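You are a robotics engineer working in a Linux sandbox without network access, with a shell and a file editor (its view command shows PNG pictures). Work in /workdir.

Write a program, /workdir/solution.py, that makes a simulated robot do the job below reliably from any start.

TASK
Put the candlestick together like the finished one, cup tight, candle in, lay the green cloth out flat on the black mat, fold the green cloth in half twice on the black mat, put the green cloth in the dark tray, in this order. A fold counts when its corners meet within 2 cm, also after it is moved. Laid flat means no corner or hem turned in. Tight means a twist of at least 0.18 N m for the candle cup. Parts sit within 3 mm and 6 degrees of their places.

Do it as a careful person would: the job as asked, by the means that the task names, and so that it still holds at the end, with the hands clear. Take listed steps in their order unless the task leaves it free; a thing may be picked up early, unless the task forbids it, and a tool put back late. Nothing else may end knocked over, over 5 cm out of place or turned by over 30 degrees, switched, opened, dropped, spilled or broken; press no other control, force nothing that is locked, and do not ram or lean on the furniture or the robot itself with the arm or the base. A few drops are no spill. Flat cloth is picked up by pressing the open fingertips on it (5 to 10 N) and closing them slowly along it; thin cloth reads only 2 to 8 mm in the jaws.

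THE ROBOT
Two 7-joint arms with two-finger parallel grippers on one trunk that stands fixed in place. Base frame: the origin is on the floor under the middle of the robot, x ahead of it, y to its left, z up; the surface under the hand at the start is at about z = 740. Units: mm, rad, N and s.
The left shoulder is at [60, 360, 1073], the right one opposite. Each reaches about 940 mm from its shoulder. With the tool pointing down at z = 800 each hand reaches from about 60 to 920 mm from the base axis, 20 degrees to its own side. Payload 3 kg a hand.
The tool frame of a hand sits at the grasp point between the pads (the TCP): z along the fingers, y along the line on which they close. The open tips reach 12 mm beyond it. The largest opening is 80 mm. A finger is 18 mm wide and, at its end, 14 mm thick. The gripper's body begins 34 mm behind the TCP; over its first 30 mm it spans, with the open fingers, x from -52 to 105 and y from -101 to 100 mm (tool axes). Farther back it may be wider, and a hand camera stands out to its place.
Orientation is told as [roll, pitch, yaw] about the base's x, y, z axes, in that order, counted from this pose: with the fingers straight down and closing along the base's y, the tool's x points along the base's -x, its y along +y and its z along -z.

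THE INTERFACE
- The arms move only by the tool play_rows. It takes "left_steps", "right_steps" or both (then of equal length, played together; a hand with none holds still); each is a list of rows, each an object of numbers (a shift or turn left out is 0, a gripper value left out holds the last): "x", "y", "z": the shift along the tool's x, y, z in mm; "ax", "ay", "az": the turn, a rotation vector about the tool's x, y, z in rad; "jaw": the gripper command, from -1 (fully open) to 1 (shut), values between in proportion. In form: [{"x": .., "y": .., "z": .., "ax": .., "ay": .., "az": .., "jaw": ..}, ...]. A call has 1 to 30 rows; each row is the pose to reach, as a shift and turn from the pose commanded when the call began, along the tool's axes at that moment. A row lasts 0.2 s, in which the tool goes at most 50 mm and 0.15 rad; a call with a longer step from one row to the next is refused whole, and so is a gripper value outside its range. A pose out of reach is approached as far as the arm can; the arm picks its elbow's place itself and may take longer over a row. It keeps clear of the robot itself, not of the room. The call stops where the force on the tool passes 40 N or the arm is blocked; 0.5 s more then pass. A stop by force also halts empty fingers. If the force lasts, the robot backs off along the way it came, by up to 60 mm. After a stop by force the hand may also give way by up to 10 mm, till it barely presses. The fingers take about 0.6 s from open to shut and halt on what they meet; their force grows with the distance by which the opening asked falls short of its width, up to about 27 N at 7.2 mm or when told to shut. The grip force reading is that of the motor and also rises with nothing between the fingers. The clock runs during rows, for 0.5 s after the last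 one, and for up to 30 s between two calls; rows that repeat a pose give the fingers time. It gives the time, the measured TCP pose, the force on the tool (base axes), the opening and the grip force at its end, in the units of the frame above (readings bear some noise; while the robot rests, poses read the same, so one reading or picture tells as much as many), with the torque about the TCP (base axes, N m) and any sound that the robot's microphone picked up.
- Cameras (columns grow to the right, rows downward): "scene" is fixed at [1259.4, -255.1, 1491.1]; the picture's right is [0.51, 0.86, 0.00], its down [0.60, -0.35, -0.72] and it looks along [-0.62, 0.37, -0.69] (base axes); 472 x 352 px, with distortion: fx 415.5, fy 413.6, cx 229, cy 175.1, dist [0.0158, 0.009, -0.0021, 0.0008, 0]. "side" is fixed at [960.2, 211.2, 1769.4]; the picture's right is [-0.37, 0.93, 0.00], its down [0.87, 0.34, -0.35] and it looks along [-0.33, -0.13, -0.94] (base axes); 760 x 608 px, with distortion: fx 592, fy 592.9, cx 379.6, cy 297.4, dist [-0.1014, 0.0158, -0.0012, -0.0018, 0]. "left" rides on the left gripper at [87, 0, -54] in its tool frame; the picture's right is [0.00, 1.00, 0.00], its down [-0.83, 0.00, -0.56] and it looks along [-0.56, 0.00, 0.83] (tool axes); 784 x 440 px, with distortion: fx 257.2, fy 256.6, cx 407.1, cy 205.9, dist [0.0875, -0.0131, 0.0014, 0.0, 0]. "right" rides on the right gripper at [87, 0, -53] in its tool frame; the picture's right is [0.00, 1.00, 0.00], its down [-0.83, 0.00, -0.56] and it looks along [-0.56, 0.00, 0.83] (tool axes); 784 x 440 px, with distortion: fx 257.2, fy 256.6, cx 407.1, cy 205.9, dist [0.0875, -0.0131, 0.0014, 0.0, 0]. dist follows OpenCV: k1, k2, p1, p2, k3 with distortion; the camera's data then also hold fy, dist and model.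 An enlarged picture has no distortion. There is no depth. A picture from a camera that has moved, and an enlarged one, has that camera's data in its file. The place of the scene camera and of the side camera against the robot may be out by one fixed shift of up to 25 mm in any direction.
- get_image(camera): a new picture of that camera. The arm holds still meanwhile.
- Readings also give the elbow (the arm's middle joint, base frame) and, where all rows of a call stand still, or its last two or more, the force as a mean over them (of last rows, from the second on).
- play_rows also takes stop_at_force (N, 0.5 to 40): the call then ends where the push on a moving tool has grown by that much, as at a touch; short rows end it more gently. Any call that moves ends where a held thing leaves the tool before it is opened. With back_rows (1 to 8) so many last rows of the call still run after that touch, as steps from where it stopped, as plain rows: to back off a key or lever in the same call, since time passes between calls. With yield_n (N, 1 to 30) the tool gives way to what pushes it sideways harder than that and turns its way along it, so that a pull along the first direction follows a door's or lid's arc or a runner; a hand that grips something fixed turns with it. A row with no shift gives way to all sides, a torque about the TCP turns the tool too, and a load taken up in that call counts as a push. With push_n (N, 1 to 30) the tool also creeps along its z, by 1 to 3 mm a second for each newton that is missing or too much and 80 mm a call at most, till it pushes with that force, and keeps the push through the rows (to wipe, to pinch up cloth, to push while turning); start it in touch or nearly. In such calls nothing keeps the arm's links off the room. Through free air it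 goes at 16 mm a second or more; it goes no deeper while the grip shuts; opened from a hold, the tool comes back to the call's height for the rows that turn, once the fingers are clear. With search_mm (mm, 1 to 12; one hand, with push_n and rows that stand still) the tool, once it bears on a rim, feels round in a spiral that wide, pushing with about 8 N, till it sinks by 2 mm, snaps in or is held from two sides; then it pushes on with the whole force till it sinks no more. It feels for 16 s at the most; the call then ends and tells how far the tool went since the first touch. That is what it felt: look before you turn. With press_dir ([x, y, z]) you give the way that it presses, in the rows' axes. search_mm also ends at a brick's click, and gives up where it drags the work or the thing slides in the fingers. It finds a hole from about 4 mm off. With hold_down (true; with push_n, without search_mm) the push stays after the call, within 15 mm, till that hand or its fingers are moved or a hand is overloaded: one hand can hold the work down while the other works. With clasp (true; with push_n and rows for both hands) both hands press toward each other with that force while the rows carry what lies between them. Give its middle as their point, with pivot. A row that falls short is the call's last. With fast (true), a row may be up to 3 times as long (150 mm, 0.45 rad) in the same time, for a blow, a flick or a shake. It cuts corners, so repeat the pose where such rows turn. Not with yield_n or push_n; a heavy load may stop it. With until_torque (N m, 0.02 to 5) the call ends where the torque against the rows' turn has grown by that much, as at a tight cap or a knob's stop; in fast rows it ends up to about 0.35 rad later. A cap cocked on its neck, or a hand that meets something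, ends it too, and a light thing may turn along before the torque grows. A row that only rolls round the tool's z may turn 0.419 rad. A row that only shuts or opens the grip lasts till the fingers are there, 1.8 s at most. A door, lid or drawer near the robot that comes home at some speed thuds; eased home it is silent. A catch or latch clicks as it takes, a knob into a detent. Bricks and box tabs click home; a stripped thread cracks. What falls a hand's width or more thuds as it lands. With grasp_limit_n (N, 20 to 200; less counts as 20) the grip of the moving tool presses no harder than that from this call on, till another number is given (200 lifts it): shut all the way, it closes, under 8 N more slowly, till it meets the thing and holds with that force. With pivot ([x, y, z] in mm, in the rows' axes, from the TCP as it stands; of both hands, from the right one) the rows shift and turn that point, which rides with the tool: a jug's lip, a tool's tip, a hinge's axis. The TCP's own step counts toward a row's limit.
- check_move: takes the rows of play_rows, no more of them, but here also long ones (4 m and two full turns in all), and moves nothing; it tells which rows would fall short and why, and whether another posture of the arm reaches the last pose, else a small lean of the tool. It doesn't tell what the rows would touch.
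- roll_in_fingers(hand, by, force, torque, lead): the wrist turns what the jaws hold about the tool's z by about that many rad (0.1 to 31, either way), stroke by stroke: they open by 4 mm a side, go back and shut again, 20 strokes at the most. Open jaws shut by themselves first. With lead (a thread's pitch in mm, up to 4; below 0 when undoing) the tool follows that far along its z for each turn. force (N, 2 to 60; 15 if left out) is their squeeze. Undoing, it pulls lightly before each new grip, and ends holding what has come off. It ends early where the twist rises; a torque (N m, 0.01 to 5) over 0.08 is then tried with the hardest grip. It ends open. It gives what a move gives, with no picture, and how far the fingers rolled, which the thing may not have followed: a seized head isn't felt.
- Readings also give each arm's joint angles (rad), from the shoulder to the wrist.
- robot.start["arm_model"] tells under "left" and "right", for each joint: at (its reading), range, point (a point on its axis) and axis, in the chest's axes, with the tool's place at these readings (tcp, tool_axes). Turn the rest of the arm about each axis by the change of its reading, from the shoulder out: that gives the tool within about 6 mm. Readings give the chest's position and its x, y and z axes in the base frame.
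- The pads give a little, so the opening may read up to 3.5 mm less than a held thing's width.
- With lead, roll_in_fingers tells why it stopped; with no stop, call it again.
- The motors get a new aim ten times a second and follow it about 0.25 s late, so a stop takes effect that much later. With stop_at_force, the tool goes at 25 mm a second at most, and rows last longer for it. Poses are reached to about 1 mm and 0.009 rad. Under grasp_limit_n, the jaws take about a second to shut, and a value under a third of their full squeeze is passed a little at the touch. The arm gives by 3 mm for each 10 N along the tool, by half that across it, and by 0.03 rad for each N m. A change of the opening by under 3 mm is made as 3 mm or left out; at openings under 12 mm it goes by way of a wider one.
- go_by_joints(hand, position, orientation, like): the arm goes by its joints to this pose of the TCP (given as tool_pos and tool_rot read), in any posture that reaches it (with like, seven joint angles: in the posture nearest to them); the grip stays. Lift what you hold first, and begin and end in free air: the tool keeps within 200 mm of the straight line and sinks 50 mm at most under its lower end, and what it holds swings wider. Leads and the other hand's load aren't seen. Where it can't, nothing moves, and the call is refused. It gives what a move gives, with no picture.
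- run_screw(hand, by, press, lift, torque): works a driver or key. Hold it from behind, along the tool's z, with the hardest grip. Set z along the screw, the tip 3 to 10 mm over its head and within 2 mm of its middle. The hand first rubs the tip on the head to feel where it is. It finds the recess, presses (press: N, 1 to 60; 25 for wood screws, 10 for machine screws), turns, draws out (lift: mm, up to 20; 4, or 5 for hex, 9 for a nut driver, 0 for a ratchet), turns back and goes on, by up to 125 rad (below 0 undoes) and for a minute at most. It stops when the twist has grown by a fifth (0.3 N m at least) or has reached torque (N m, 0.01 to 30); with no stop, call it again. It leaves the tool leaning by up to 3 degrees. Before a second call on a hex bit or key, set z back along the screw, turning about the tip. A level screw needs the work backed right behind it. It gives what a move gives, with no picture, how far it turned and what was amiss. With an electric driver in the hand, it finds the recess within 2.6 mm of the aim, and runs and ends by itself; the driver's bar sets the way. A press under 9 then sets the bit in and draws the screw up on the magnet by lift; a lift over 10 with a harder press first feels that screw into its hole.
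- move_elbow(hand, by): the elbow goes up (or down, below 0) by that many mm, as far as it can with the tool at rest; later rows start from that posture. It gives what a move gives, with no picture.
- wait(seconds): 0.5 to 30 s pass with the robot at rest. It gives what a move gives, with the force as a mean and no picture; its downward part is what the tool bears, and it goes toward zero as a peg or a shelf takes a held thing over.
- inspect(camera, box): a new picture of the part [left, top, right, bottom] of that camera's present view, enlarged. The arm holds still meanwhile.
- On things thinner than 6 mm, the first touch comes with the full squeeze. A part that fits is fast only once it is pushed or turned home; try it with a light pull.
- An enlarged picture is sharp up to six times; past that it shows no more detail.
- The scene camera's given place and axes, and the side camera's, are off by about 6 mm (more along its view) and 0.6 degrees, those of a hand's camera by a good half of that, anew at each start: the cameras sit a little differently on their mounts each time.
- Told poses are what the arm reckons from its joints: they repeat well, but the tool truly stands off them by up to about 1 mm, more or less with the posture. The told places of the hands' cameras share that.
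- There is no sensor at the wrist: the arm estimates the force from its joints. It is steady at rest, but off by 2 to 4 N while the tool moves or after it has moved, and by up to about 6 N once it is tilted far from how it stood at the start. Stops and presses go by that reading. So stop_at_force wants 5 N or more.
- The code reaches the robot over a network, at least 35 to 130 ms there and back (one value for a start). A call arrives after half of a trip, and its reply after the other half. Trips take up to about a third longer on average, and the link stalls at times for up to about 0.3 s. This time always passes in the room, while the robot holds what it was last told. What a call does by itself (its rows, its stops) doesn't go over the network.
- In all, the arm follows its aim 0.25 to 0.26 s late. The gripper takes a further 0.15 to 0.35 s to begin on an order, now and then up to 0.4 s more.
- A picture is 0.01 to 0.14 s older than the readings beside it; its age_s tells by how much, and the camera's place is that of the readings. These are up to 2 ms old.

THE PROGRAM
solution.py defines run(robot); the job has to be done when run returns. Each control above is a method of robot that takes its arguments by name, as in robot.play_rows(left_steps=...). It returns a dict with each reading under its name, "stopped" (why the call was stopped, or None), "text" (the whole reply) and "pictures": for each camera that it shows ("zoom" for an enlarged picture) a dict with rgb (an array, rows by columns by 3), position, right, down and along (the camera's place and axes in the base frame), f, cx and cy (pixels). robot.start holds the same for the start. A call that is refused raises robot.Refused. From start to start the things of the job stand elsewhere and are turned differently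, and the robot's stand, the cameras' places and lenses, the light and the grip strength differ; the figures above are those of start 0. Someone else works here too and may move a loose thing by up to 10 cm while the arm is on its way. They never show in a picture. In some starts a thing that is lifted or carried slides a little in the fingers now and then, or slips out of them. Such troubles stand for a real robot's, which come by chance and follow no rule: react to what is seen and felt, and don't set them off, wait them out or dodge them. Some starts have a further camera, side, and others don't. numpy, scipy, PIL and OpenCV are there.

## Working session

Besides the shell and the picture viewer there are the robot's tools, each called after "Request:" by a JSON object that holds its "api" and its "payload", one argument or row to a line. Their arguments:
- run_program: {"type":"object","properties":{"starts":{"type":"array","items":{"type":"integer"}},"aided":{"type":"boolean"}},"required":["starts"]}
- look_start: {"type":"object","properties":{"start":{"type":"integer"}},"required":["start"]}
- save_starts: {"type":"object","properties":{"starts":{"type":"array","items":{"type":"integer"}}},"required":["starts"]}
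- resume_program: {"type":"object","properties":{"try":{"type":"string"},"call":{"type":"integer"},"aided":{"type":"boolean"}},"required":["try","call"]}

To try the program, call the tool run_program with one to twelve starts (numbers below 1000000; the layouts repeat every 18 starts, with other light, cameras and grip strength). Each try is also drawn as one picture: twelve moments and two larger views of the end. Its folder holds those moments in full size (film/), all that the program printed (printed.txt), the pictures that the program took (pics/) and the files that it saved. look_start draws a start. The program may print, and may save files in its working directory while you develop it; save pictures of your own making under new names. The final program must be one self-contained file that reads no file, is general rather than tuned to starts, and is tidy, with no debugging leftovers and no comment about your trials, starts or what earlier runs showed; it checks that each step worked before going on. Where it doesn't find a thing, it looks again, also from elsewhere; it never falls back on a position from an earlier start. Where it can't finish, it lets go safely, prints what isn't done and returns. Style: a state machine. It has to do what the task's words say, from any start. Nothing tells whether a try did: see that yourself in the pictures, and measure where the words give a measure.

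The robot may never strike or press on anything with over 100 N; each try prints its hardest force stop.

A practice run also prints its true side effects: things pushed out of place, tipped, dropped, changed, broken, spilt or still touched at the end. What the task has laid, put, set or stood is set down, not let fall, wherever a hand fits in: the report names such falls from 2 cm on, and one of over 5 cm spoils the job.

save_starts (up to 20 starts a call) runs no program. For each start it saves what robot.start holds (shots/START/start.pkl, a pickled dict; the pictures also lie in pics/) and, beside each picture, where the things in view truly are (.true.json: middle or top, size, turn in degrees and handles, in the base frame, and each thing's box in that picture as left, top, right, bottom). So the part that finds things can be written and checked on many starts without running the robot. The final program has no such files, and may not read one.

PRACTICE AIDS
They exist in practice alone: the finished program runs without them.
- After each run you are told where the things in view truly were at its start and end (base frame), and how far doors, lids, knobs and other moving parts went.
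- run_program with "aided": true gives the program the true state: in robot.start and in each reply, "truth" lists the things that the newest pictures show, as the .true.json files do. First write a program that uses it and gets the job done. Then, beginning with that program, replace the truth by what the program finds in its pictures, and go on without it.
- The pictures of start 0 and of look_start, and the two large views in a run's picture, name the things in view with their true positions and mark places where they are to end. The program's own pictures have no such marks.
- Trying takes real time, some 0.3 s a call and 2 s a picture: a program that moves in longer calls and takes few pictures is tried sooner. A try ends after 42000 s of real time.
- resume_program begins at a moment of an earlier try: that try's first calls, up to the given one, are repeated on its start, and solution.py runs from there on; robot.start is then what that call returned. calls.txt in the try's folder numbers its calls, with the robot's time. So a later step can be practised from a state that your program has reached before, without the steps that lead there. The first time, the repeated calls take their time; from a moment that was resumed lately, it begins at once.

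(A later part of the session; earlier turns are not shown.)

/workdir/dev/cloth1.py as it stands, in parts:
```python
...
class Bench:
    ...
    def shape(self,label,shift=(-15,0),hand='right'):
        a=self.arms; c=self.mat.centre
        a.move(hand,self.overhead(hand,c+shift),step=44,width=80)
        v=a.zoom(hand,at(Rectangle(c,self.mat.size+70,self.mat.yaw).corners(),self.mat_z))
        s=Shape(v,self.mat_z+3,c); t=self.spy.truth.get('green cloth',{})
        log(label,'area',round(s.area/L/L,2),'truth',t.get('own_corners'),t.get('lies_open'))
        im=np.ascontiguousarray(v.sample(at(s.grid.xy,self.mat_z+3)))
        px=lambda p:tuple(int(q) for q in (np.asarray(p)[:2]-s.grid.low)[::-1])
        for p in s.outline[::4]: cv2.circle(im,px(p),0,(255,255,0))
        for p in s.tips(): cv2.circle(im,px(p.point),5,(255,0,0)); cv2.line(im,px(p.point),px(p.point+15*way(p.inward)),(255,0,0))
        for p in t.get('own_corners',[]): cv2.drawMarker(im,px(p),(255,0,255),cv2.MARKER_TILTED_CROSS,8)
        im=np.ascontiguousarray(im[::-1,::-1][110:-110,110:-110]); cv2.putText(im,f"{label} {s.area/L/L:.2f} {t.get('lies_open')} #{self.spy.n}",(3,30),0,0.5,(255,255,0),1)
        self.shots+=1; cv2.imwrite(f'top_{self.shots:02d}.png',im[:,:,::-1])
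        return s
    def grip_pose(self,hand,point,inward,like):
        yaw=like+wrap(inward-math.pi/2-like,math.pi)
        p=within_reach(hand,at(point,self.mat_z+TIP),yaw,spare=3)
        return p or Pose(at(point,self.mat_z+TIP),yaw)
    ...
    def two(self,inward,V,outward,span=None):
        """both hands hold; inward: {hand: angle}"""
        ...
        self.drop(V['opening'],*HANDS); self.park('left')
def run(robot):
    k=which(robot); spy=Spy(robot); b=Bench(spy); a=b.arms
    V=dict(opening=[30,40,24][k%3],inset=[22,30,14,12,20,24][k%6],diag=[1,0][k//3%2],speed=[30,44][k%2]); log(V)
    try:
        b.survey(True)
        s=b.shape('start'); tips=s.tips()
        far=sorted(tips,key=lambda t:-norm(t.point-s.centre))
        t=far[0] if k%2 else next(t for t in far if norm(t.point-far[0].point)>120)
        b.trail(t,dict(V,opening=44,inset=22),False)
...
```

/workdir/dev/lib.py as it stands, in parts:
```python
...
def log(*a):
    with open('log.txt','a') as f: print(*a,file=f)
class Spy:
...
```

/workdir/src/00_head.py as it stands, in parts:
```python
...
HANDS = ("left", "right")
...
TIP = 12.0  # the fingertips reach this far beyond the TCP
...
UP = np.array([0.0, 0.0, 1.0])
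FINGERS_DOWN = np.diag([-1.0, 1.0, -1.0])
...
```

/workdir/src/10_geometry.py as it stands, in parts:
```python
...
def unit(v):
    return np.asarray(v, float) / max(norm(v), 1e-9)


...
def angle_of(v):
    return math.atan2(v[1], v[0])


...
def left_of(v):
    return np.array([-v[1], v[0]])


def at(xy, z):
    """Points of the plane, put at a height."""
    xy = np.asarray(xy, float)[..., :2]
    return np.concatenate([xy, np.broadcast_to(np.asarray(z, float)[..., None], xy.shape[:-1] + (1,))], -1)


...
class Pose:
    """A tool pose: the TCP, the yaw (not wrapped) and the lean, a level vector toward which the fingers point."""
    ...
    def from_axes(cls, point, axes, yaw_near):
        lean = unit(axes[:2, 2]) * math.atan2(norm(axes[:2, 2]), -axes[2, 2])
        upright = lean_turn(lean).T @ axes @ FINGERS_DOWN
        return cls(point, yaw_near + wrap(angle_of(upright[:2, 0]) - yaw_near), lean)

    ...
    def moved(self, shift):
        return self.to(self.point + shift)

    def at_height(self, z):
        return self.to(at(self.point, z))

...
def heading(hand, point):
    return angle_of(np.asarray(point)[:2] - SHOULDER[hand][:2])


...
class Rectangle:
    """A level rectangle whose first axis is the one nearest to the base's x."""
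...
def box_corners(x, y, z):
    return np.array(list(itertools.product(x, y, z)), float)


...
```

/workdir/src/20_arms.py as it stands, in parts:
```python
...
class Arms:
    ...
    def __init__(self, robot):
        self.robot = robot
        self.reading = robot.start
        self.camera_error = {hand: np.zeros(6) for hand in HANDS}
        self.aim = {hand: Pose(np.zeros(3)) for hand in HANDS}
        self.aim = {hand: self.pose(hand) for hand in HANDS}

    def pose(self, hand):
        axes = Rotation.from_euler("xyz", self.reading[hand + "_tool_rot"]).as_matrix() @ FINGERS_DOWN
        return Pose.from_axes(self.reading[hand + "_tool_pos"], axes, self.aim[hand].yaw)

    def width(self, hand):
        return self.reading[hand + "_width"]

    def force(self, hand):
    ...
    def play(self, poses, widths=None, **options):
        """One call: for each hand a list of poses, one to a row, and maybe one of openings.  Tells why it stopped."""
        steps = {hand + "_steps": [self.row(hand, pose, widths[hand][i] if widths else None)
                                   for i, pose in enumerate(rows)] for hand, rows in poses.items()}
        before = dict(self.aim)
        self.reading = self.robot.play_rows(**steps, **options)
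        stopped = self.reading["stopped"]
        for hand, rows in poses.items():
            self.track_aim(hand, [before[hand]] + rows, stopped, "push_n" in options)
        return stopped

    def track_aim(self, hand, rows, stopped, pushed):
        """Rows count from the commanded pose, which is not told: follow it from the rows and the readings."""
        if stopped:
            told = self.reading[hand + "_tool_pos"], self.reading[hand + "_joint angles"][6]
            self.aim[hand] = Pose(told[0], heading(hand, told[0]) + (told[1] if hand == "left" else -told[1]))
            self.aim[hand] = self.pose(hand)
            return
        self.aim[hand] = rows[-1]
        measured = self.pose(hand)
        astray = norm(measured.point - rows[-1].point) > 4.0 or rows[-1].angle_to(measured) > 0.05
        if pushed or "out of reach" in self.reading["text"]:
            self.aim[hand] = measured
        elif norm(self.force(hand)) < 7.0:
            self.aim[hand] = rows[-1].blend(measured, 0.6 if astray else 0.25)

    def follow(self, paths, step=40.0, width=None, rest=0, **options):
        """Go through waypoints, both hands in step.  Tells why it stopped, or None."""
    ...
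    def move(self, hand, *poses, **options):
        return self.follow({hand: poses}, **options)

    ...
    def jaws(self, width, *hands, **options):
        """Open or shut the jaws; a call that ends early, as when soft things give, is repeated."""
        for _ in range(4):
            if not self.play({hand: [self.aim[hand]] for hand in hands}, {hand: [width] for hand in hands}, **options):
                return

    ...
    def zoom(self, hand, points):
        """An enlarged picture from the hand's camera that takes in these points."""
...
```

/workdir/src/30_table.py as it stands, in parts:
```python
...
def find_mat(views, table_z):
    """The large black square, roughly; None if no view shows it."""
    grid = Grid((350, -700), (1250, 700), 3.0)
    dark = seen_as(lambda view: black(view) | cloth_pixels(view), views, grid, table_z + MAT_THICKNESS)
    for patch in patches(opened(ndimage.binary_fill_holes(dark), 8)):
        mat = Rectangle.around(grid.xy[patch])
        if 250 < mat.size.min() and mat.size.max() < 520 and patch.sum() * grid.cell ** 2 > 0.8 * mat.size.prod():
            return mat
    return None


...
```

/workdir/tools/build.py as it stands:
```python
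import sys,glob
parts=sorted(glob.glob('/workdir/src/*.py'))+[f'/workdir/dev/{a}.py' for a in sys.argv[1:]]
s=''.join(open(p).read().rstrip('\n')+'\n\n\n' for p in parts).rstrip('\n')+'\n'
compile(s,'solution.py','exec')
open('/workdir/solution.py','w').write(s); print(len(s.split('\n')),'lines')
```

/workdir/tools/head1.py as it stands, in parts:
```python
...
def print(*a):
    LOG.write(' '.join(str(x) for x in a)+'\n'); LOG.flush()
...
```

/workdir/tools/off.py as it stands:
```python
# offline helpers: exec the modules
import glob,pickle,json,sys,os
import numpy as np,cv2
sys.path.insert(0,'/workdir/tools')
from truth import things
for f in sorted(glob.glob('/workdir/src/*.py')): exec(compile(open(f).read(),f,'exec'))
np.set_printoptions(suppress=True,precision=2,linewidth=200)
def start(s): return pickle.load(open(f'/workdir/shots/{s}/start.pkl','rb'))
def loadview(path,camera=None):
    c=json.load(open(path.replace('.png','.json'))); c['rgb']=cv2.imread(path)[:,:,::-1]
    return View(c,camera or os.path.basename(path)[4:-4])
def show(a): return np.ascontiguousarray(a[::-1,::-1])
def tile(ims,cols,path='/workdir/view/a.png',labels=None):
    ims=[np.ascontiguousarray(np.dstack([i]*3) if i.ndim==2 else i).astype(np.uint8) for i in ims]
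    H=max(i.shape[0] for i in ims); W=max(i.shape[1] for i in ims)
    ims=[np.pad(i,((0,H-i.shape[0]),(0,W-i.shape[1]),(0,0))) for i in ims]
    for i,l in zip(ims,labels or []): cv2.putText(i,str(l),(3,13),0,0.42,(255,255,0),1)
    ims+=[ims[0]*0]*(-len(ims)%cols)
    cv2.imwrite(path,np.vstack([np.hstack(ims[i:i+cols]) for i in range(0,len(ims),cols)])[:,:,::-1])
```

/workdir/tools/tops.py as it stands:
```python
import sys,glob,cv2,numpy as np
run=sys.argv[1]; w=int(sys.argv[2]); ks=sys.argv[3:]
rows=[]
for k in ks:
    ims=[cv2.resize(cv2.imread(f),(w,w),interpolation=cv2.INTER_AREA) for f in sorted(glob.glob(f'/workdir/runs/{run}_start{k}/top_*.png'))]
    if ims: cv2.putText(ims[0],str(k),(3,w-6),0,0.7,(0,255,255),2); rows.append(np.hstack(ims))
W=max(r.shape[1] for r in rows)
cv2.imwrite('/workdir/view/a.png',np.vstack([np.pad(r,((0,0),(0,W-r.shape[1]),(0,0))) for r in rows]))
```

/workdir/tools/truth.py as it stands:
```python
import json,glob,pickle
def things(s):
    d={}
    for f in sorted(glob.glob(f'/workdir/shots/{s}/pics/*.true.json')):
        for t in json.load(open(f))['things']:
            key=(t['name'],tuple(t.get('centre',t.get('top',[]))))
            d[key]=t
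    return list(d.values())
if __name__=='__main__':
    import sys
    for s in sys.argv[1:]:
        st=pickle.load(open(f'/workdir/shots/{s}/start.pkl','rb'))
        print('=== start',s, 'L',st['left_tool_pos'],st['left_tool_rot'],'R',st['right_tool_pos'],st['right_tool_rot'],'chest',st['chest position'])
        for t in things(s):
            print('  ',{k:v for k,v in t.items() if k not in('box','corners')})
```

View /workdir/view/a.png

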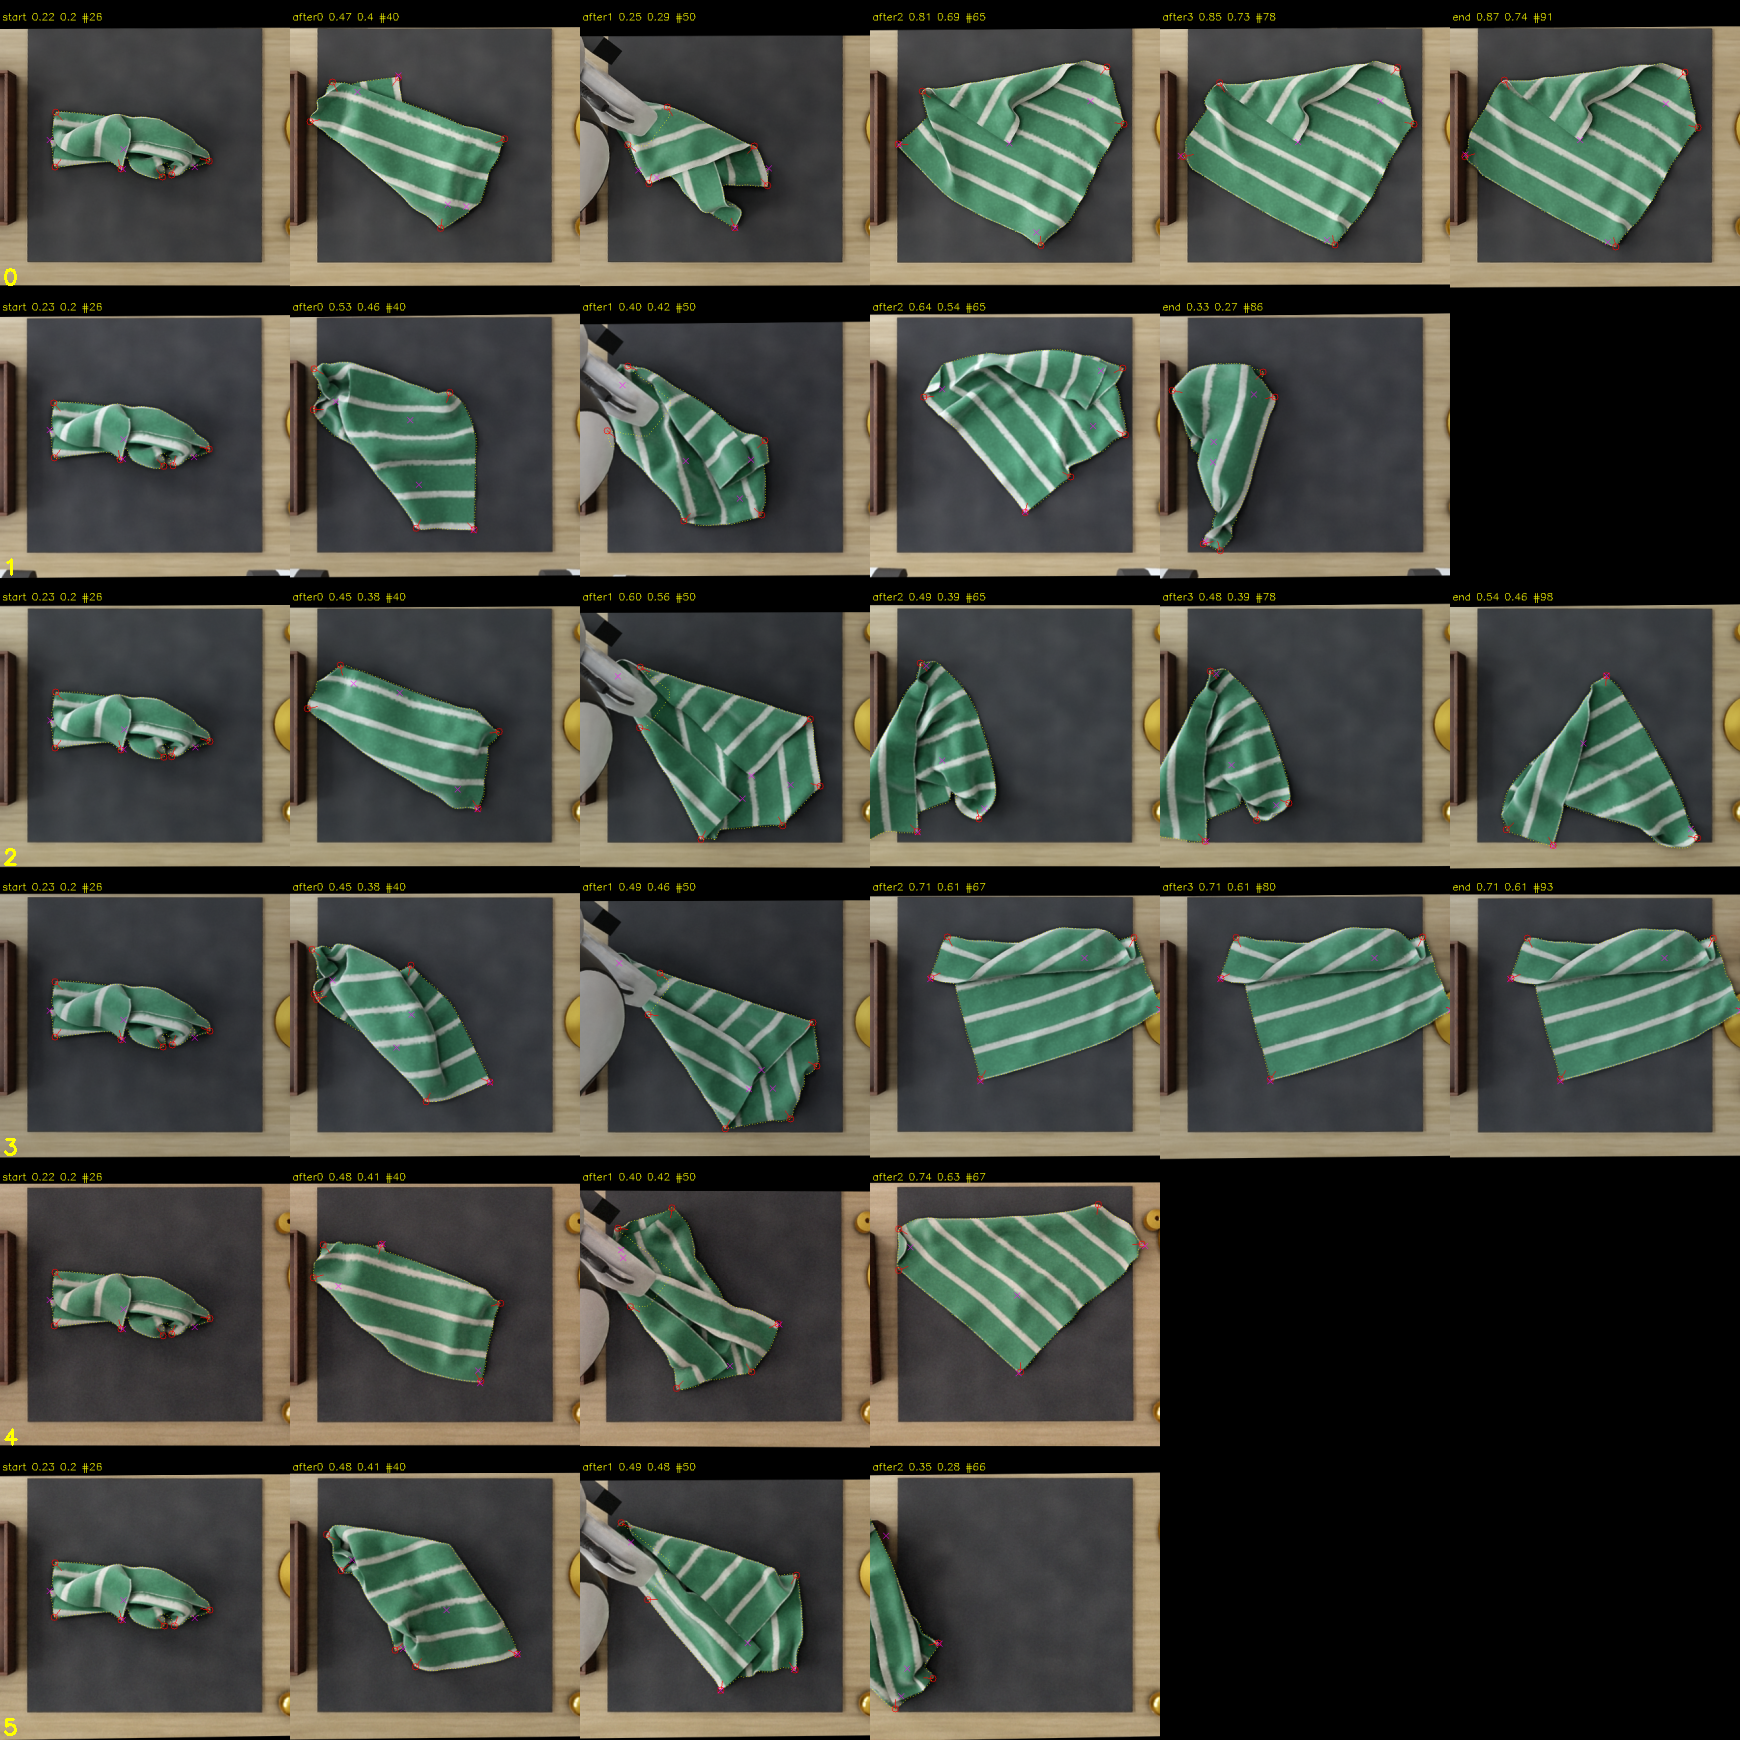

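```bash
cd /workdir; python tools/tops.py 007 250 7 8 9 10 11; cat > tools/lg.py <<'E'
import sys,re
# lg.py run start from to
f=f'/workdir/runs/{sys.argv[1]}_start{sys.argv[2]}/log.txt'; a,b=int(sys.argv[3]),int(sys.argv[4]); n=0; W=int(sys.argv[5]) if len(sys.argv)>5 else 260
for l in open(f):
    m=re.match(r'  #(\d+)',l)
    if m: n=int(m[1])
    if a<=n<=b:
        l=l.replace('play_rows ','').replace('{} ','').replace(', ',',').replace("'",'').replace('the force on the tool','F')
        l=re.sub(r' T\[[^\]]*\]| rt=\d+','',l); l=re.sub(r'(\.\d\d)\d+',r'\1',l); l=l.replace('the commanded pose is now the measured','')
        print(l.strip()[:W])
E
python tools/lg.py 007 3 67 76;  python tools/lg.py 007 8 66 74; python tools/lg.py 007 10 51 58
```

```text
#67 inspect {camera: right,box: [154,0,657,282]} t=149.6
after2 area 0.71 truth [[847.0,84.0,745.0],[768.0,-31.0,760.0],[660.0,242.0,744.0],[815.0,318.0,746.0]] 0.61
pair Tip(point=array([662.2,241.7]),inward=-0.50,angle=np.float64(1.67)) Tip(point=array([769.2,-39.3]),inward=1.34,angle=np.float64(1.42))
#68 t=154.6 |r n21 [750.5,-3.1,1015.6] [-0.05,-0.08,0.61] F[-0.4,0.7,-1.4] w79.9 g0.1 >> stops so far: 2,the hardest at 55 N
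#69 t=156.6 |r n7 [772.0,-67.2,1002.3] [-0.00,0.00,-0.22] F[-0.5,0.5,-1.4] w79.9 g0.2 >> stops so far: 2,the hardest at 55 N
#70 t=159.2 |l n11 [673.7,233.7,839.8] [0.01,0.00,1.06] F[2.5,0.4,0.2] w30.3 g0.0 |r n11 [774.8,-27.7,846.4] [-0.00,0.00,-0.22] F[1.0,-0.2,-0.4] w30.3 g0.1 >> stops so far: 3,the hardest at 55 N / stopped in row 10 (right hand): F passed its limit at 40 N (the
#71 t=160.5 |l n9 [673.1,234.4,821.5] [0.00,0.00,1.06] F[1.4,0.3,-1.3] w30.3 g0.1 |r n9 [775.2,-27.2,846.7] [-0.01,-0.01,-0.23] F[-0.7,0.8,1.7] w30.3 g0.1 >> stops so far: 4,the hardest at 55 N / stopped in row 4 (right hand): F passed its limit at 50 N (the r
#72 {push_n: 7} t=166.1 |l n14 [673.4,234.1,778.8] [0.00,0.00,1.06] F[1.4,0.8,1.1] w0.0 g29.8 |r n14 [775.6,-27.4,846.4] [-0.01,-0.01,-0.23] F[-3.4,-0.3,8.0] w0.0 g27.5 >> stops so far: 4,the hardest at 55 N
#73 t=167.7 |l n1 [672.6,235.3,779.1] [0.00,0.00,1.06] F[0.5,1.3,0.9] w0.0 g29.3 |r n1 [775.6,-27.4,846.4] [-0.01,-0.01,-0.23] F[-3.4,-0.1,8.0] w0.0 g27.7 >> stops so far: 4,the hardest at 55 N
#74 t=169.0 |l n3 [672.6,234.6,818.4] [0.00,0.00,1.06] F[0.2,0.8,-0.2] w0.0 g29.6 |r n3 [775.4,-28.1,883.1] [-0.00,-0.01,-0.23] F[-0.3,1.2,-0.7] w0.0 g28.5 >> stops so far: 4,the hardest at 55 N
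pinched {left: 0.0,right: 0.0}
MISSED
#75 t=170.2 |l n1 [672.8,234.6,818.3] [0.00,0.00,1.06] F[0.4,0.7,-0.2] w40.1 g0.1 |r n1 [775.7,-28.1,883.0] [-0.00,-0.01,-0.23] F[-0.4,1.1,-1.1] w40.1 g0.0 >> stops so far: 4,the hardest at 55 N
#76 t=171.8 |l n4 [672.9,234.0,968.8] [0.00,0.00,1.06] F[1.5,0.4,0.9] w40.1 g0.1 |r n4 [775.5,-28.8,1033.0] [-0.00,-0.01,-0.23] F[-0.3,0.9,-0.2] w40.1 g0.1 >> stops so far: 4,the hardest at 55 N
#66 inspect {camera: right,box: [157,0,659,281]} t=141.2
after2 area 1.04 truth [[812.0,194.0,744.0],[646.0,271.0,749.0],[593.0,-16.0,743.0],[871.0,-58.0,743.0]] 0.89
pair Tip(point=array([644.7,272.3]),inward=-0.96,angle=np.float64(1.72)) Tip(point=array([593.7,-14.7]),inward=0.62,angle=np.float64(1.76))
#67 t=146.3 |r n21 [635.4,6.0,1023.5] [-0.08,-0.12,0.61] F[-0.8,2.3,-2.0] w80.0 g0.1
#68 t=149.5 |r n13 [604.9,-45.9,1003.8] [-0.00,-0.00,-0.94] F[-1.3,0.9,0.9] w80.0 g0.0
#69 t=153.0 |l n14 [652.3,261.0,763.1] [0.00,0.00,0.60] F[0.4,0.0,0.2] w24.0 g0.1 |r n14 [605.2,-6.8,763.4] [-0.00,-0.00,-0.94] F[-1.1,-1.4,0.1] w23.8 g0.2
#70 t=153.8 |l n1 [652.6,260.5,759.4] [0.00,-0.00,0.60] F[-1.5,-2.6,6.8] w24.0 g0.0 |r n1 [605.0,-6.4,757.4] [-0.00,-0.00,-0.94] F[-1.1,0.0,-1.5] w23.8 g0.1
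#71 {push_n: 7} t=165.0 |l n14 [653.4,261.0,756.2] [-0.00,-0.00,0.60] F[-0.2,-1.5,7.5] w0.0 g33.4 |r n14 [605.6,-5.7,755.6] [0.00,0.0,-0.93] F[-0.9,0.8,7.0] w0.0 g33.4
#72 t=165.8 |l n1 [653.4,261.0,756.2] [-0.00,-0.00,0.60] F[0.0,-1.7,7.3] w0.0 g33.3 |r n1 [605.6,-5.7,755.6] [0.00,0.0,-0.93] F[-1.0,0.9,7.0] w0.0 g33.7
#73 t=167.0 |l n3 [652.1,261.6,792.3] [0.00,-0.00,0.61] F[0.6,0.0,-1.8] w0.0 g33.4 |r n3 [604.7,-6.7,790.8] [0.00,0.0,-0.94] F[-0.3,0.3,-2.8] w0.0 g33.1
pinched {left: 0.0,right: 0.0}
MISSED
#74 t=168.4 |l n1 [652.3,261.6,792.5] [0.00,-0.00,0.61] F[0.5,-0.1,-1.6] w40.0 g0.0 |r n1 [604.9,-6.5,791.1] [0.00,0.0,-0.94] F[-0.4,0.2,-2.3] w40.0 g0.1
#51 t=97.8 |r n19 [663.0,65.2,961.3] [-0.15,0.13,2.28] F[-0.9,1.1,-1.5] w40.0 g0.0 >> right hand out of reach,approached as far as the arm can: row 9 (row 9: the arm would meet the other arm; short by 14.0 mm and 0.12 rad)
#52 t=98.5 |r n21 [663.0,65.0,961.5] [-0.15,0.13,2.29] F[-0.9,1.2,-1.4] w40.0 g0.0 >> right hand out of reach,approached as far as the arm can: row 1 (row 1: the arm would meet the other arm; short by 10.0 mm and 0.03 rad)
#53 {push_n: 7} t=100.5 |r n14 [663.7,64.8,959.9] [-0.15,0.13,2.28] F[-0.2,-0.5,-1.2] w40.0 g0.1 >> right hand out of reach,approached as far as the arm can: row 1 (row 1: the arm would meet the robots body; short by 0.0 mm and 0.0 rad)
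#54 t=101.6 |r n1 [663.4,65.0,960.0] [-0.15,0.13,2.29] F[-0.3,-0.5,-1.0] w0.0 g18.2
#55 t=102.8 |r n3 [663.2,65.4,999.8] [-0.15,0.13,2.29] F[-0.1,1.4,-0.4] w0.0 g17.8
pinched {right: 0.0}
#56 t=107.6 |l n19 [612.0,207.9,1070.1] [-0.00,0.00,-0.00] F[-0.6,1.6,-0.5] w1.9 g23.2 |r n19 [611.6,-38.7,1071.8] [-0.00,-0.00,-2.27] F[1.2,1.8,0.0] w0.0 g18.4
#57 {stop_at_force: 5} t=111.1 |l n15 [611.2,279.5,1071.3] [-0.00,0.0,0.0] F[0.5,0.2,-1.5] w1.9 g22.5 |r n15 [611.4,-110.5,1072.4] [-0.00,-0.00,-2.27] F[0.0,1.1,2.0] w0.0 g17.1
stretched None 390 1.9 0.0
#58 inspect {camera: scene,box: [100,20,400,244]} t=111.1
hang [[590.0,274.0,1063.0],[554.0,274.0,803.0],[634.0,219.0,743.0],[595.0,255.0,837.0]]
```

View /workdir/view/a.png

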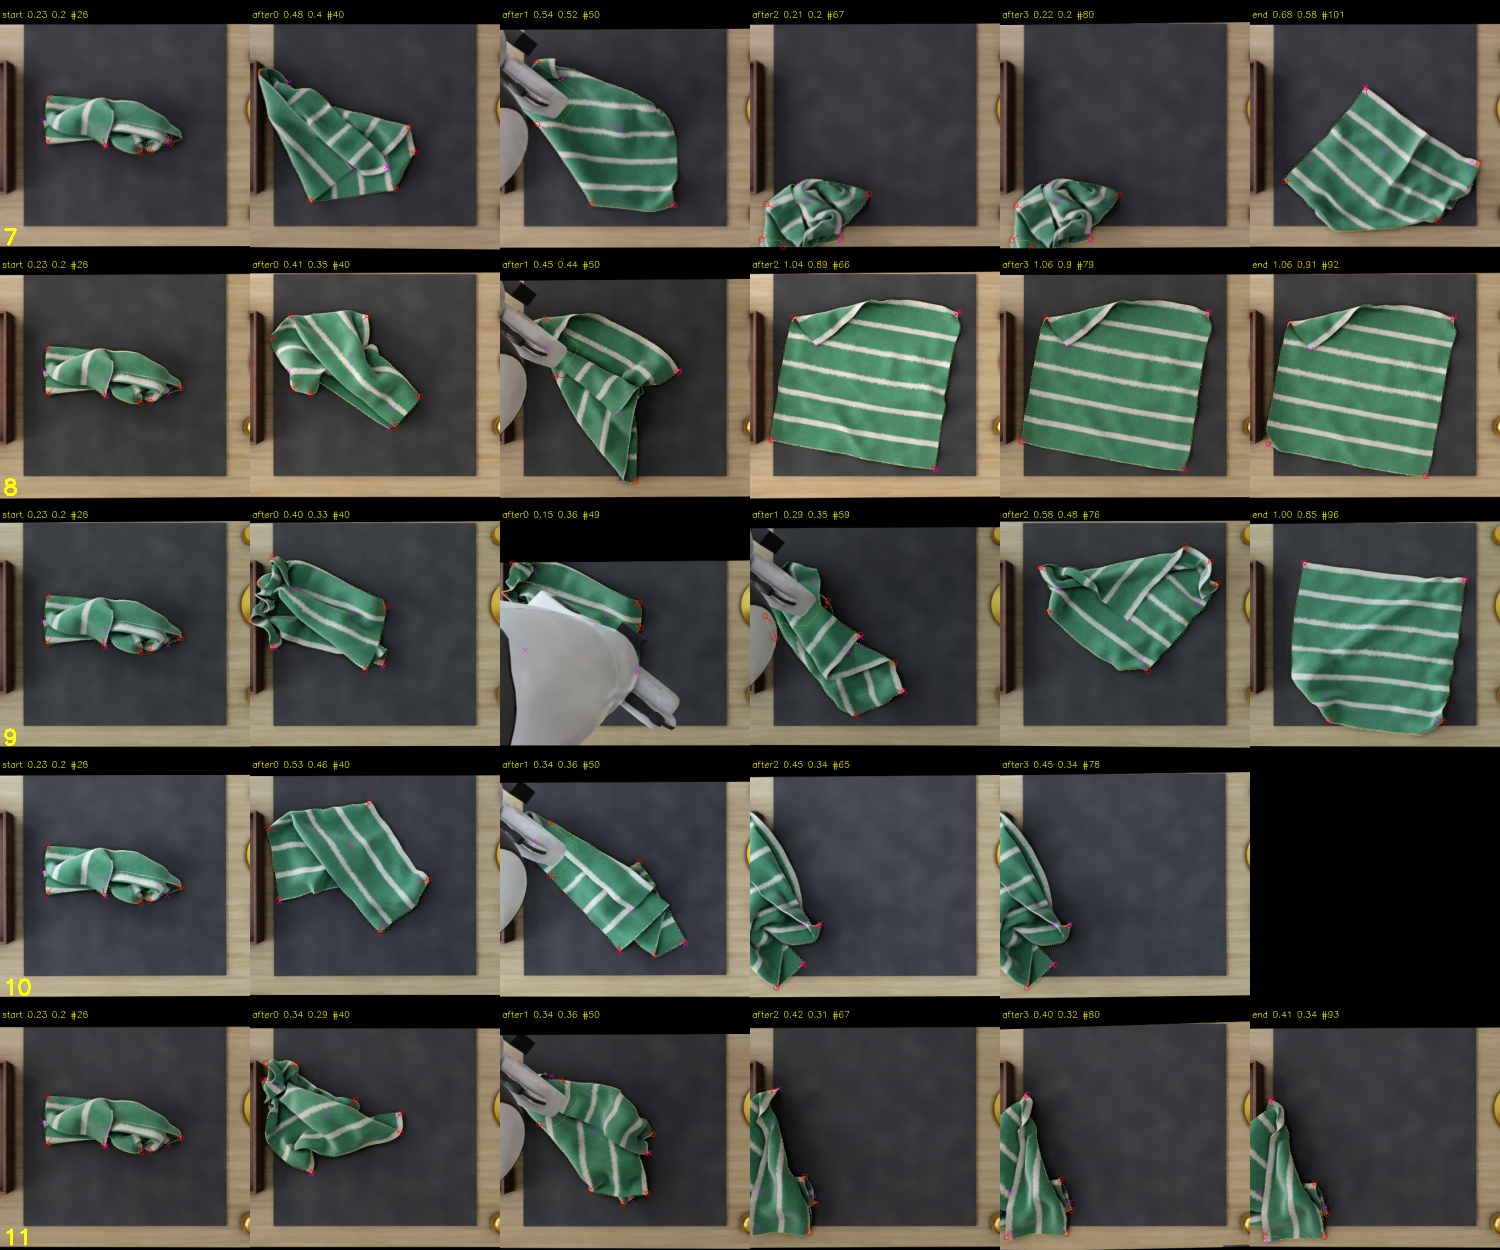

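```bash
cd /workdir; sed -n 64,68p runs/007_start8/calls.txt | cut -c1-150; grep -h '^mat' runs/007_start*/log.txt | sed 's/array//g;s/Rectangle//' | cut -c1-200
python - <<'E'
p='/workdir/src/20_arms.py'; s=open(p).read()
s=s.replace('''        self.aim = {hand: Pose(np.zeros(3)) for hand in HANDS}
        self.aim = {hand: self.pose(hand) for hand in HANDS}

    def pose(self, hand):
        axes = Rotation.from_euler("xyz", self.reading[hand + "_tool_rot"]).as_matrix() @ FINGERS_DOWN
        return Pose.from_axes(self.reading[hand + "_tool_pos"], axes, self.aim[hand].yaw)
''','''        self.aim = {hand: self.pose(hand) for hand in HANDS}

    def pose(self, hand):
        """The measured pose; the last joint tells how far the wrist is wound up."""
        point = self.reading[hand + "_tool_pos"]
        axes = Rotation.from_euler("xyz", self.reading[hand + "_tool_rot"]).as_matrix() @ FINGERS_DOWN
        wound = self.reading[hand + "_joint angles"][6]
        return Pose.from_axes(point, axes, heading(hand, point) + (wound if hand == "left" else -wound))
''')
s=s.replace('''            told = self.reading[hand + "_tool_pos"], self.reading[hand + "_joint angles"][6]
            self.aim[hand] = Pose(told[0], heading(hand, told[0]) + (told[1] if hand == "left" else -told[1]))
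''','')
open(p,'w').write(s)
E
python - <<'E'
import json,glob,re,numpy as np
exec(open('/workdir/tools/off.py').read())
for s in (0,3,7):
    st=start(s)
    for h in HANDS: print(h,st[h+'_joint angles'],st[h+'_tool_rot'],round(heading(h,st[h+'_tool_pos']),2))
E
grep -h -m3 'joint' runs/006_start16/printed.txt | head -3; grep -n "j\b\|joint" runs/00[345]_start0/printed.txt | head -20 | cut -c1-220
```

```text
64 136.8 s play_rows
65 141.2 s play_rows
66 141.3 s inspect
67 146.3 s play_rows
68 149.5 s play_rows
mat (centre=([759.9,  89.6]), size=([359. , 359.1]), yaw=np.float64(-0.0021544536604337665)) {'left': ([-3.4,  3.9,  4.3, -1.5,  3.9,  2. ]), 'right': ([ 3. ,  1.8,  0.8, -1.5,  5.5, -3.7])}
mat (centre=([759.9,  89.4]), size=([359.2, 359.3]), yaw=np.float64(0.0004926650099240071)) {'left': ([ 1.7,  1.3, -1.9, -2.1,  1.4, -4.9]), 'right': ([  2.5,   4. , -10.2,  -1. ,  -0.8,  -8.5])}
mat (centre=([761.2,  89.3]), size=([359.2, 358.9]), yaw=np.float64(0.002652617635148926)) {'left': ([-2.7,  1.3,  3.9, -5.1, -0.7, -3.2]), 'right': ([ 0.8, -0.9,  3.6, -6.7,  0. , -5.8])}
mat (centre=([760. ,  89.1]), size=([359.4, 359.4]), yaw=np.float64(0.0006405478687367307)) {'left': ([ 1.3,  2.3, -3.9, -1.4, -5.6, -0.3]), 'right': ([ 1.7,  2.3,  0.8, -8.6,  1.6, -0. ])}
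mat (centre=([759.6,  90.2]), size=([358.9, 359.1]), yaw=np.float64(-0.002117880414060141)) {'left': ([-0.6,  2.2, -0.8, -3.3, -1. ,  8.6]), 'right': ([ 2.3, -1.4, -3.3, -1.1,  1.9, -2.5])}
mat (centre=([760.2, 189.7]), size=([359.4, 359.5]), yaw=np.float64(-0.0013052278597879543)) {'left': ([ 2.1,  0.7,  1. , -3.1,  2.4, -2.7]), 'right': ([ 4.1, -5.2,  1.6, -1.4, -2.4, -5.7])}
mat (centre=([759.6,  89.1]), size=([358.8, 359.1]), yaw=np.float64(0.0013740667840454828)) {'left': ([ 0.3,  1.8, -7.2, -3.8, -0.9, -8.1]), 'right': ([ 1.5, -1.3, -5.6, -2.7,  0.2,  1.4])}
mat (centre=([760.1,  89.7]), size=([359. , 359.1]), yaw=np.float64(-0.0025140178147015084)) {'left': ([-1.8, -1.4,  1.2, -3.2,  1.7, -3.9]), 'right': ([-2. , -0.9, -3.1,  4.2, -4.8, -9.2])}
mat (centre=([759.8,  89.7]), size=([359.5, 359.7]), yaw=np.float64(0.002429354758274316)) {'left': ([ 1.3,  0.2,  2.1, -2.5,  3.9, -4.8]), 'right': ([-1.2, -4.3,  0.8, -6. ,  1.6, -2.4])}
mat (centre=([759.7,  90.4]), size=([359.4, 359.8]), yaw=np.float64(-0.0011136547459907162)) {'left': ([ 0.4, -0.9,  1.5, -2.2, -5.3,  4.4]), 'right': ([-1.9,  1.1,  3.6,  3.2,  6. , -2. ])}
mat (centre=([759.7,  90.3]), size=([359.6, 359.8]), yaw=np.float64(-7.23048139877891e-05)) {'left': ([ 1.1, -4.1,  1.3, -0.5,  1.6,  2.6]), 'right': ([-1.2, -1.6,  2.8,  0.5,  1.1, -5.3])}
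mat (centre=([761.1,  89.5]), size=([359.7, 359.6]), yaw=np.float64(0.002661787774423942)) {'left': ([-3.8, -0.1,  3. , -5.5, -2.1, -3.5]), 'right': ([ 0.1, -2.2, -1.3, -4.2,  7.7, -2.5])}
left [0.255, -0.093, 0.098, 2.15, 0.01, 1.082, 0.346] [0.0, 0.0, -0.002] -0.36
right [0.176, -0.051, 0.082, 2.145, 0.005, 1.049, 0.257] [0.0, 0.002, -0.002] 0.26
left [0.002, 0.023, 0.003, 2.159, 0.0, 0.96, 0.005] [0.0, 0.0, 0.0] -0.01
right [0.262, 0.305, 0.084, 1.684, -0.028, 1.154, 0.353] [0.0, 0.0, -0.002] 0.33
left [0.126, 0.147, 0.101, 1.833, -0.016, 1.162, 0.234] [0.0, 0.0, 0.0] -0.22
right [0.101, 0.0, 0.075, 2.047, 0.0, 1.096, 0.175] [0.0, 0.0, 0.0] 0.17
```

```bash
cd /workdir; grep -h '^mat' runs/007_start8/log.txt | sed 's/array//g'; python - <<'E'
s=open('/workdir/dev/cloth1.py').read()
open('/workdir/dev/bench1.py','w').write(s[:s.index('def run(robot)')].replace('L=275.0','L=292.0'))
E
cat >> dev/lib.py <<'E'
def resumed(robot):
    spy=Spy(robot)
    if not all(h in robot.start.get('pictures',{}) for h in HANDS):
        pics={h:spy.get_image(camera=h)['pictures'][h] for h in HANDS}
        spy.start=dict(robot.start,pictures=pics)
    return spy
E
cat > dev/pinch1.py <<'E'
def run(robot):
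    spy=resumed(robot); b=Bench(spy); a=b.arms; z=b.mat_z
    b.mat=Rectangle(np.array([760.,90]),np.array([360.,360]),0)
    a.camera_error={'left':np.array([1.1,-4.1,1.3,-.0005,.0016,.0026]),'right':np.array([-1.2,-1.6,2.8,.0005,.0011,-.0053])}
    def corners(): return np.array(spy.truth['green cloth']['own_corners'])
    def snap(tag,P):
        ims=[]
        for h in HANDS:
            v=a.zoom(h,P[h]+box_corners((-45,45),(-45,45),(0,0))); ims.append(cv2.resize(v.rgb[::-1,::-1,::-1],(392,220),interpolation=cv2.INTER_AREA))
        im=np.hstack(ims); cv2.putText(im,tag,(3,14),0,0.5,(0,255,255),1); cv2.imwrite(f'p_{tag}.png',im)
    tests=[(45,44,21,21,'step',7),(45,44,13,13,'step',7),(45,34,20,20,'step',7),(45,56,17,17,'step',7),(0,44,34,10,'step',7),(0,44,18,10,'step',7),(45,44,21,21,'one',7),(90,44,10,34,'step',7),(45,34,11,11,'step',10),(0,32,28,9,'limit',7)]
    try:
        a.move('right',Pose([560,-100,1000],-0.5),step=44)
        for i,(phi,w,p1,p2,how,press) in enumerate(tests):
            C=corners(); K={'left':C[1,:2],'right':C[2,:2]}; e1={'left':unit(K['right']-K['left'])}; e1['right']=-e1['left']; e2=left_of(e1['left'])
            ps={}
            for h in HANDS:
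                d=e1[h]*math.cos(math.radians(phi))+e2*math.sin(math.radians(phi))
                ps[h]=b.grip_pose(h,K[h]+p1*e1[h]+p2*e2,angle_of(d),(0.3 if h=='left' else -0.3) if phi<80 else (-1.4 if h=='left' else 1.4))
            a.follow({h:[p.at_height(z+100),p.moved(UP*4)] for h,p in ps.items()},width=w,step=30)
            def rows(ws,**k): a.play({h:[a.aim[h]]*len(ws) for h in HANDS},{h:ws for h in HANDS},push_n=press,**k)
            if how=='step': rows([w]*4+list(np.arange(w-7,12,-7.))+[0,0])
            elif how=='one': rows([w]*4+[0,0])
            else: rows([w]*4+[0,0],grasp_limit_n=40)
            a.follow({h:[a.aim[h].moved(UP*50)] for h in HANDS},step=20)
            snap(f'{i}a',{h:a.aim[h].point for h in HANDS}); C=corners()
            log('TEST',i,(phi,w,p1,p2,how,press),'w',a.width('left'),a.width('right'),'corner-tcp',C[1]-a.aim['left'].point,C[2]-a.aim['right'].point)
            if i==0 and min(a.width(h) for h in HANDS)>0.9:
                b.two({'left':angle_of(e1['left']+e2),'right':angle_of(e1['right']+e2)},dict(diag=1,speed=35,opening=w),False,span=L); b.shape('flat'); a.move('right',Pose([560,-100,1000],-0.5),step=44); continue
            a.follow({h:[Pose(at(ps[h].point,z+TIP+4)+[-2,0,0],ps[h].yaw)] for h in HANDS},step=15)
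            a.jaws(w,*HANDS); a.follow({h:[a.aim[h].moved(UP*25),a.aim[h].moved(UP*70+[20,0,0])] for h in HANDS},step=25)
            snap(f'{i}b',{h:at(ps[h].point,z) for h in HANDS}); C=corners()
            log('   back',C[1]-at(K['left'],z),C[2]-at(K['right'],z),spy.truth['green cloth']['lies_open'])
    except Exception:
        log(_tb.format_exc()); print(_tb.format_exc()[-300:])
E
python tools/build.py lib bench1 pinch1
```

```text
mat Rectangle(centre=([759.7,  90.3]), size=([359.6, 359.8]), yaw=np.float64(-7.23048139877891e-05)) {'left': ([ 1.1, -4.1,  1.3, -0.5,  1.6,  2.6]), 'right': ([-1.2, -1.6,  2.8,  0.5,  1.1, -5.3])}
817 lines
```

Request:
{"api": "resume_program", "payload": {
  "try": "007_start8",
  "call": 66,
  "aided": true
}}

```text
start 8: the program ran to its end; ended at 319 s after 104 calls; force stops 3, the hardest at 47 N; side effects: none; picture: runs/008_start8/film.png
truly, at the start (base frame, mm): candlestick foot middle [783.0, -178.0, 810.0], turned -88.0 degrees; brass ball middle [670.0, -135.0, 753.0], turned -76.0 degrees; brass stem middle [682.0, -235.0, 765.0], turned -89.0 degrees; brass collar middle [867.0, -145.0, 748.0], turned -85.0 degrees; drip pan middle [607.0, -235.0, 748.0], turned -105.0 degrees; red candle middle [861.0, -258.0, 790.0], turned -101.0 degrees; candle cup middle [692.0, -297.0, 758.0], turned -163.0 degrees; green cloth middle [759.0, 109.0, 764.0], its own corners [[753.0, 122.0, 743.0], [726.0, 14.0, 744.0], [723.0, 123.0, 762.0], [767.0, 234.0, 743.0]], 20% lying open; black mat top [760.0, 90.0, 742.0], turned -90.0 degrees; dark tray top [755.0, 400.0, 745.0], turned -90.0 degrees; mallet rest middle [700.0, -382.0, 768.0], turned -90.0 degrees; gong post middle [850.0, -382.0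, 857.0], turned -90.0 degrees; mallet rest middle [700.0, -438.0, 768.0], turned -90.0 degrees; gong post middle [850.0, -438.0, 857.0], turned -90.0 degrees; red crest middle [772.0, -410.0, 771.0], turned -90.0 degrees; dark tray middle [755.0, 400.0, 752.0], turned -90.0 degrees
truly, at the end (base frame, mm): candlestick foot middle [783.0, -178.0, 810.0], turned -88.0 degrees; brass ball middle [670.0, -135.0, 753.0], turned -76.0 degrees; brass stem middle [682.0, -235.0, 765.0], turned -89.0 degrees; brass collar middle [867.0, -145.0, 748.0], turned -85.0 degrees; drip pan middle [607.0, -235.0, 748.0], turned -105.0 degrees; red candle middle [861.0, -258.0, 790.0], turned -101.0 degrees; candle cup middle [692.0, -297.0, 758.0], turned -163.0 degrees; green cloth middle [649.0, 157.0, 743.0], its own corners [[724.0, 235.0, 744.0], [585.0, 297.0, 747.0], [536.0, 83.0, 682.0], [731.0, -23.0, 743.0]], 79% lying open; black mat top [760.0, 90.0, 742.0], turned -90.0 degrees; dark tray top [756.0, 400.0, 745.0], turned -90.0 degrees; dark tray middle [756.0, 400.0, 752.0], turned -90.0 degrees; folded blue t-shirt middle [728.0, 657.0, 771.0], turned -89.0 degrees; folded blue t-shirt middle [727.0, 660.0, 750.0], turned -91.0 degrees
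```

```bash
cd /workdir; grep -E "^(TEST|   back|stretched|hang|carry|flat)" runs/008_start8/log.txt | cut -c1-170; grep -o 'rt=[0-9]*' runs/008_start8/log.txt | tail -1; python - <<'E'
import glob,cv2,numpy as np
f=sorted(glob.glob('/workdir/runs/008_start8/p_*.png')); ims=[cv2.imread(x) for x in f]
if len(ims)%2: ims.insert(1,ims[0]*0)
cv2.imwrite('/workdir/view/a.png',np.vstack([np.hstack(ims[i:i+2]) for i in range(0,min(len(ims),14),2)]))
E
```

```text
TEST 0 (45, 44, 21, 21, 'step', 7) w 2.4 0.0 corner-tcp [-13.1   4.1 -18.8] [-34.3   1.  -49.1]
   back [-7.  1.  3.] [-10.  18.   1.] 0.89
TEST 1 (45, 44, 13, 13, 'step', 7) w 2.8 1.8 corner-tcp [-0.5  1.  -9. ] [-1.1 -1.7 -7.2]
   back [-4.  5.  7.] [-21.  12.  -1.] 0.87
TEST 2 (45, 34, 20, 20, 'step', 7) w 2.2 0.0 corner-tcp [ -2.4  11.9 -27.6] [-37.5  -3.  -52.6]
   back [-3. 10.  4.] [-14.  10.  -1.] 0.89
TEST 3 (45, 56, 17, 17, 'step', 7) w 2.8 2.8 corner-tcp [ -1.2   0.1 -12.9] [  2.   -5.1 -12.6]
   back [ -2. -20.   8.] [-5.  0.  1.] 0.83
TEST 4 (0, 44, 34, 10, 'step', 7) w 0.0 2.2 corner-tcp [-25.4  18.9 -55.4] [-32.    3.3 -16.7]
   back [-18.  17.   7.] [-29.   6. -10.] 0.89
TEST 5 (0, 44, 18, 10, 'step', 7) w 2.4 0.0 corner-tcp [  1.   13.8 -17.2] [-19.4   8.7 -82.7]
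   back [ 1. -1.  6.] [ -3.  23. -25.] 0.84
TEST 6 (45, 44, 21, 21, 'one', 7) w 2.8 1.6 corner-tcp [ -5.9  12.2 -24.9] [  7.1 -20.2 -43.1]
   back [-9.  3.  6.] [ 21.  -2. -45.] 0.81
TEST 7 (90, 44, 10, 34, 'step', 7) w 2.8 0.0 corner-tcp [-20.   18.1 -15.2] [ -32.2   41.  -122.5]
   back [-7.  5.  9.] [ -3.  20. -49.] 0.79
TEST 8 (45, 34, 11, 11, 'step', 10) w 2.8 0.0 corner-tcp [ -6.4   9.9 -13.5] [  -8.5   12.8 -111.1]
   back [-8.  2.  5.] [  5.  14. -60.] 0.79
TEST 9 (0, 32, 28, 9, 'limit', 7) w 0.0 0.0 corner-tcp [ -12.1    9.2 -124.2] [ -18.3   -6.9 -187. ]
   back [-4.  4.  5.] [  2.  -2. -60.] 0.79
rt=2760
```

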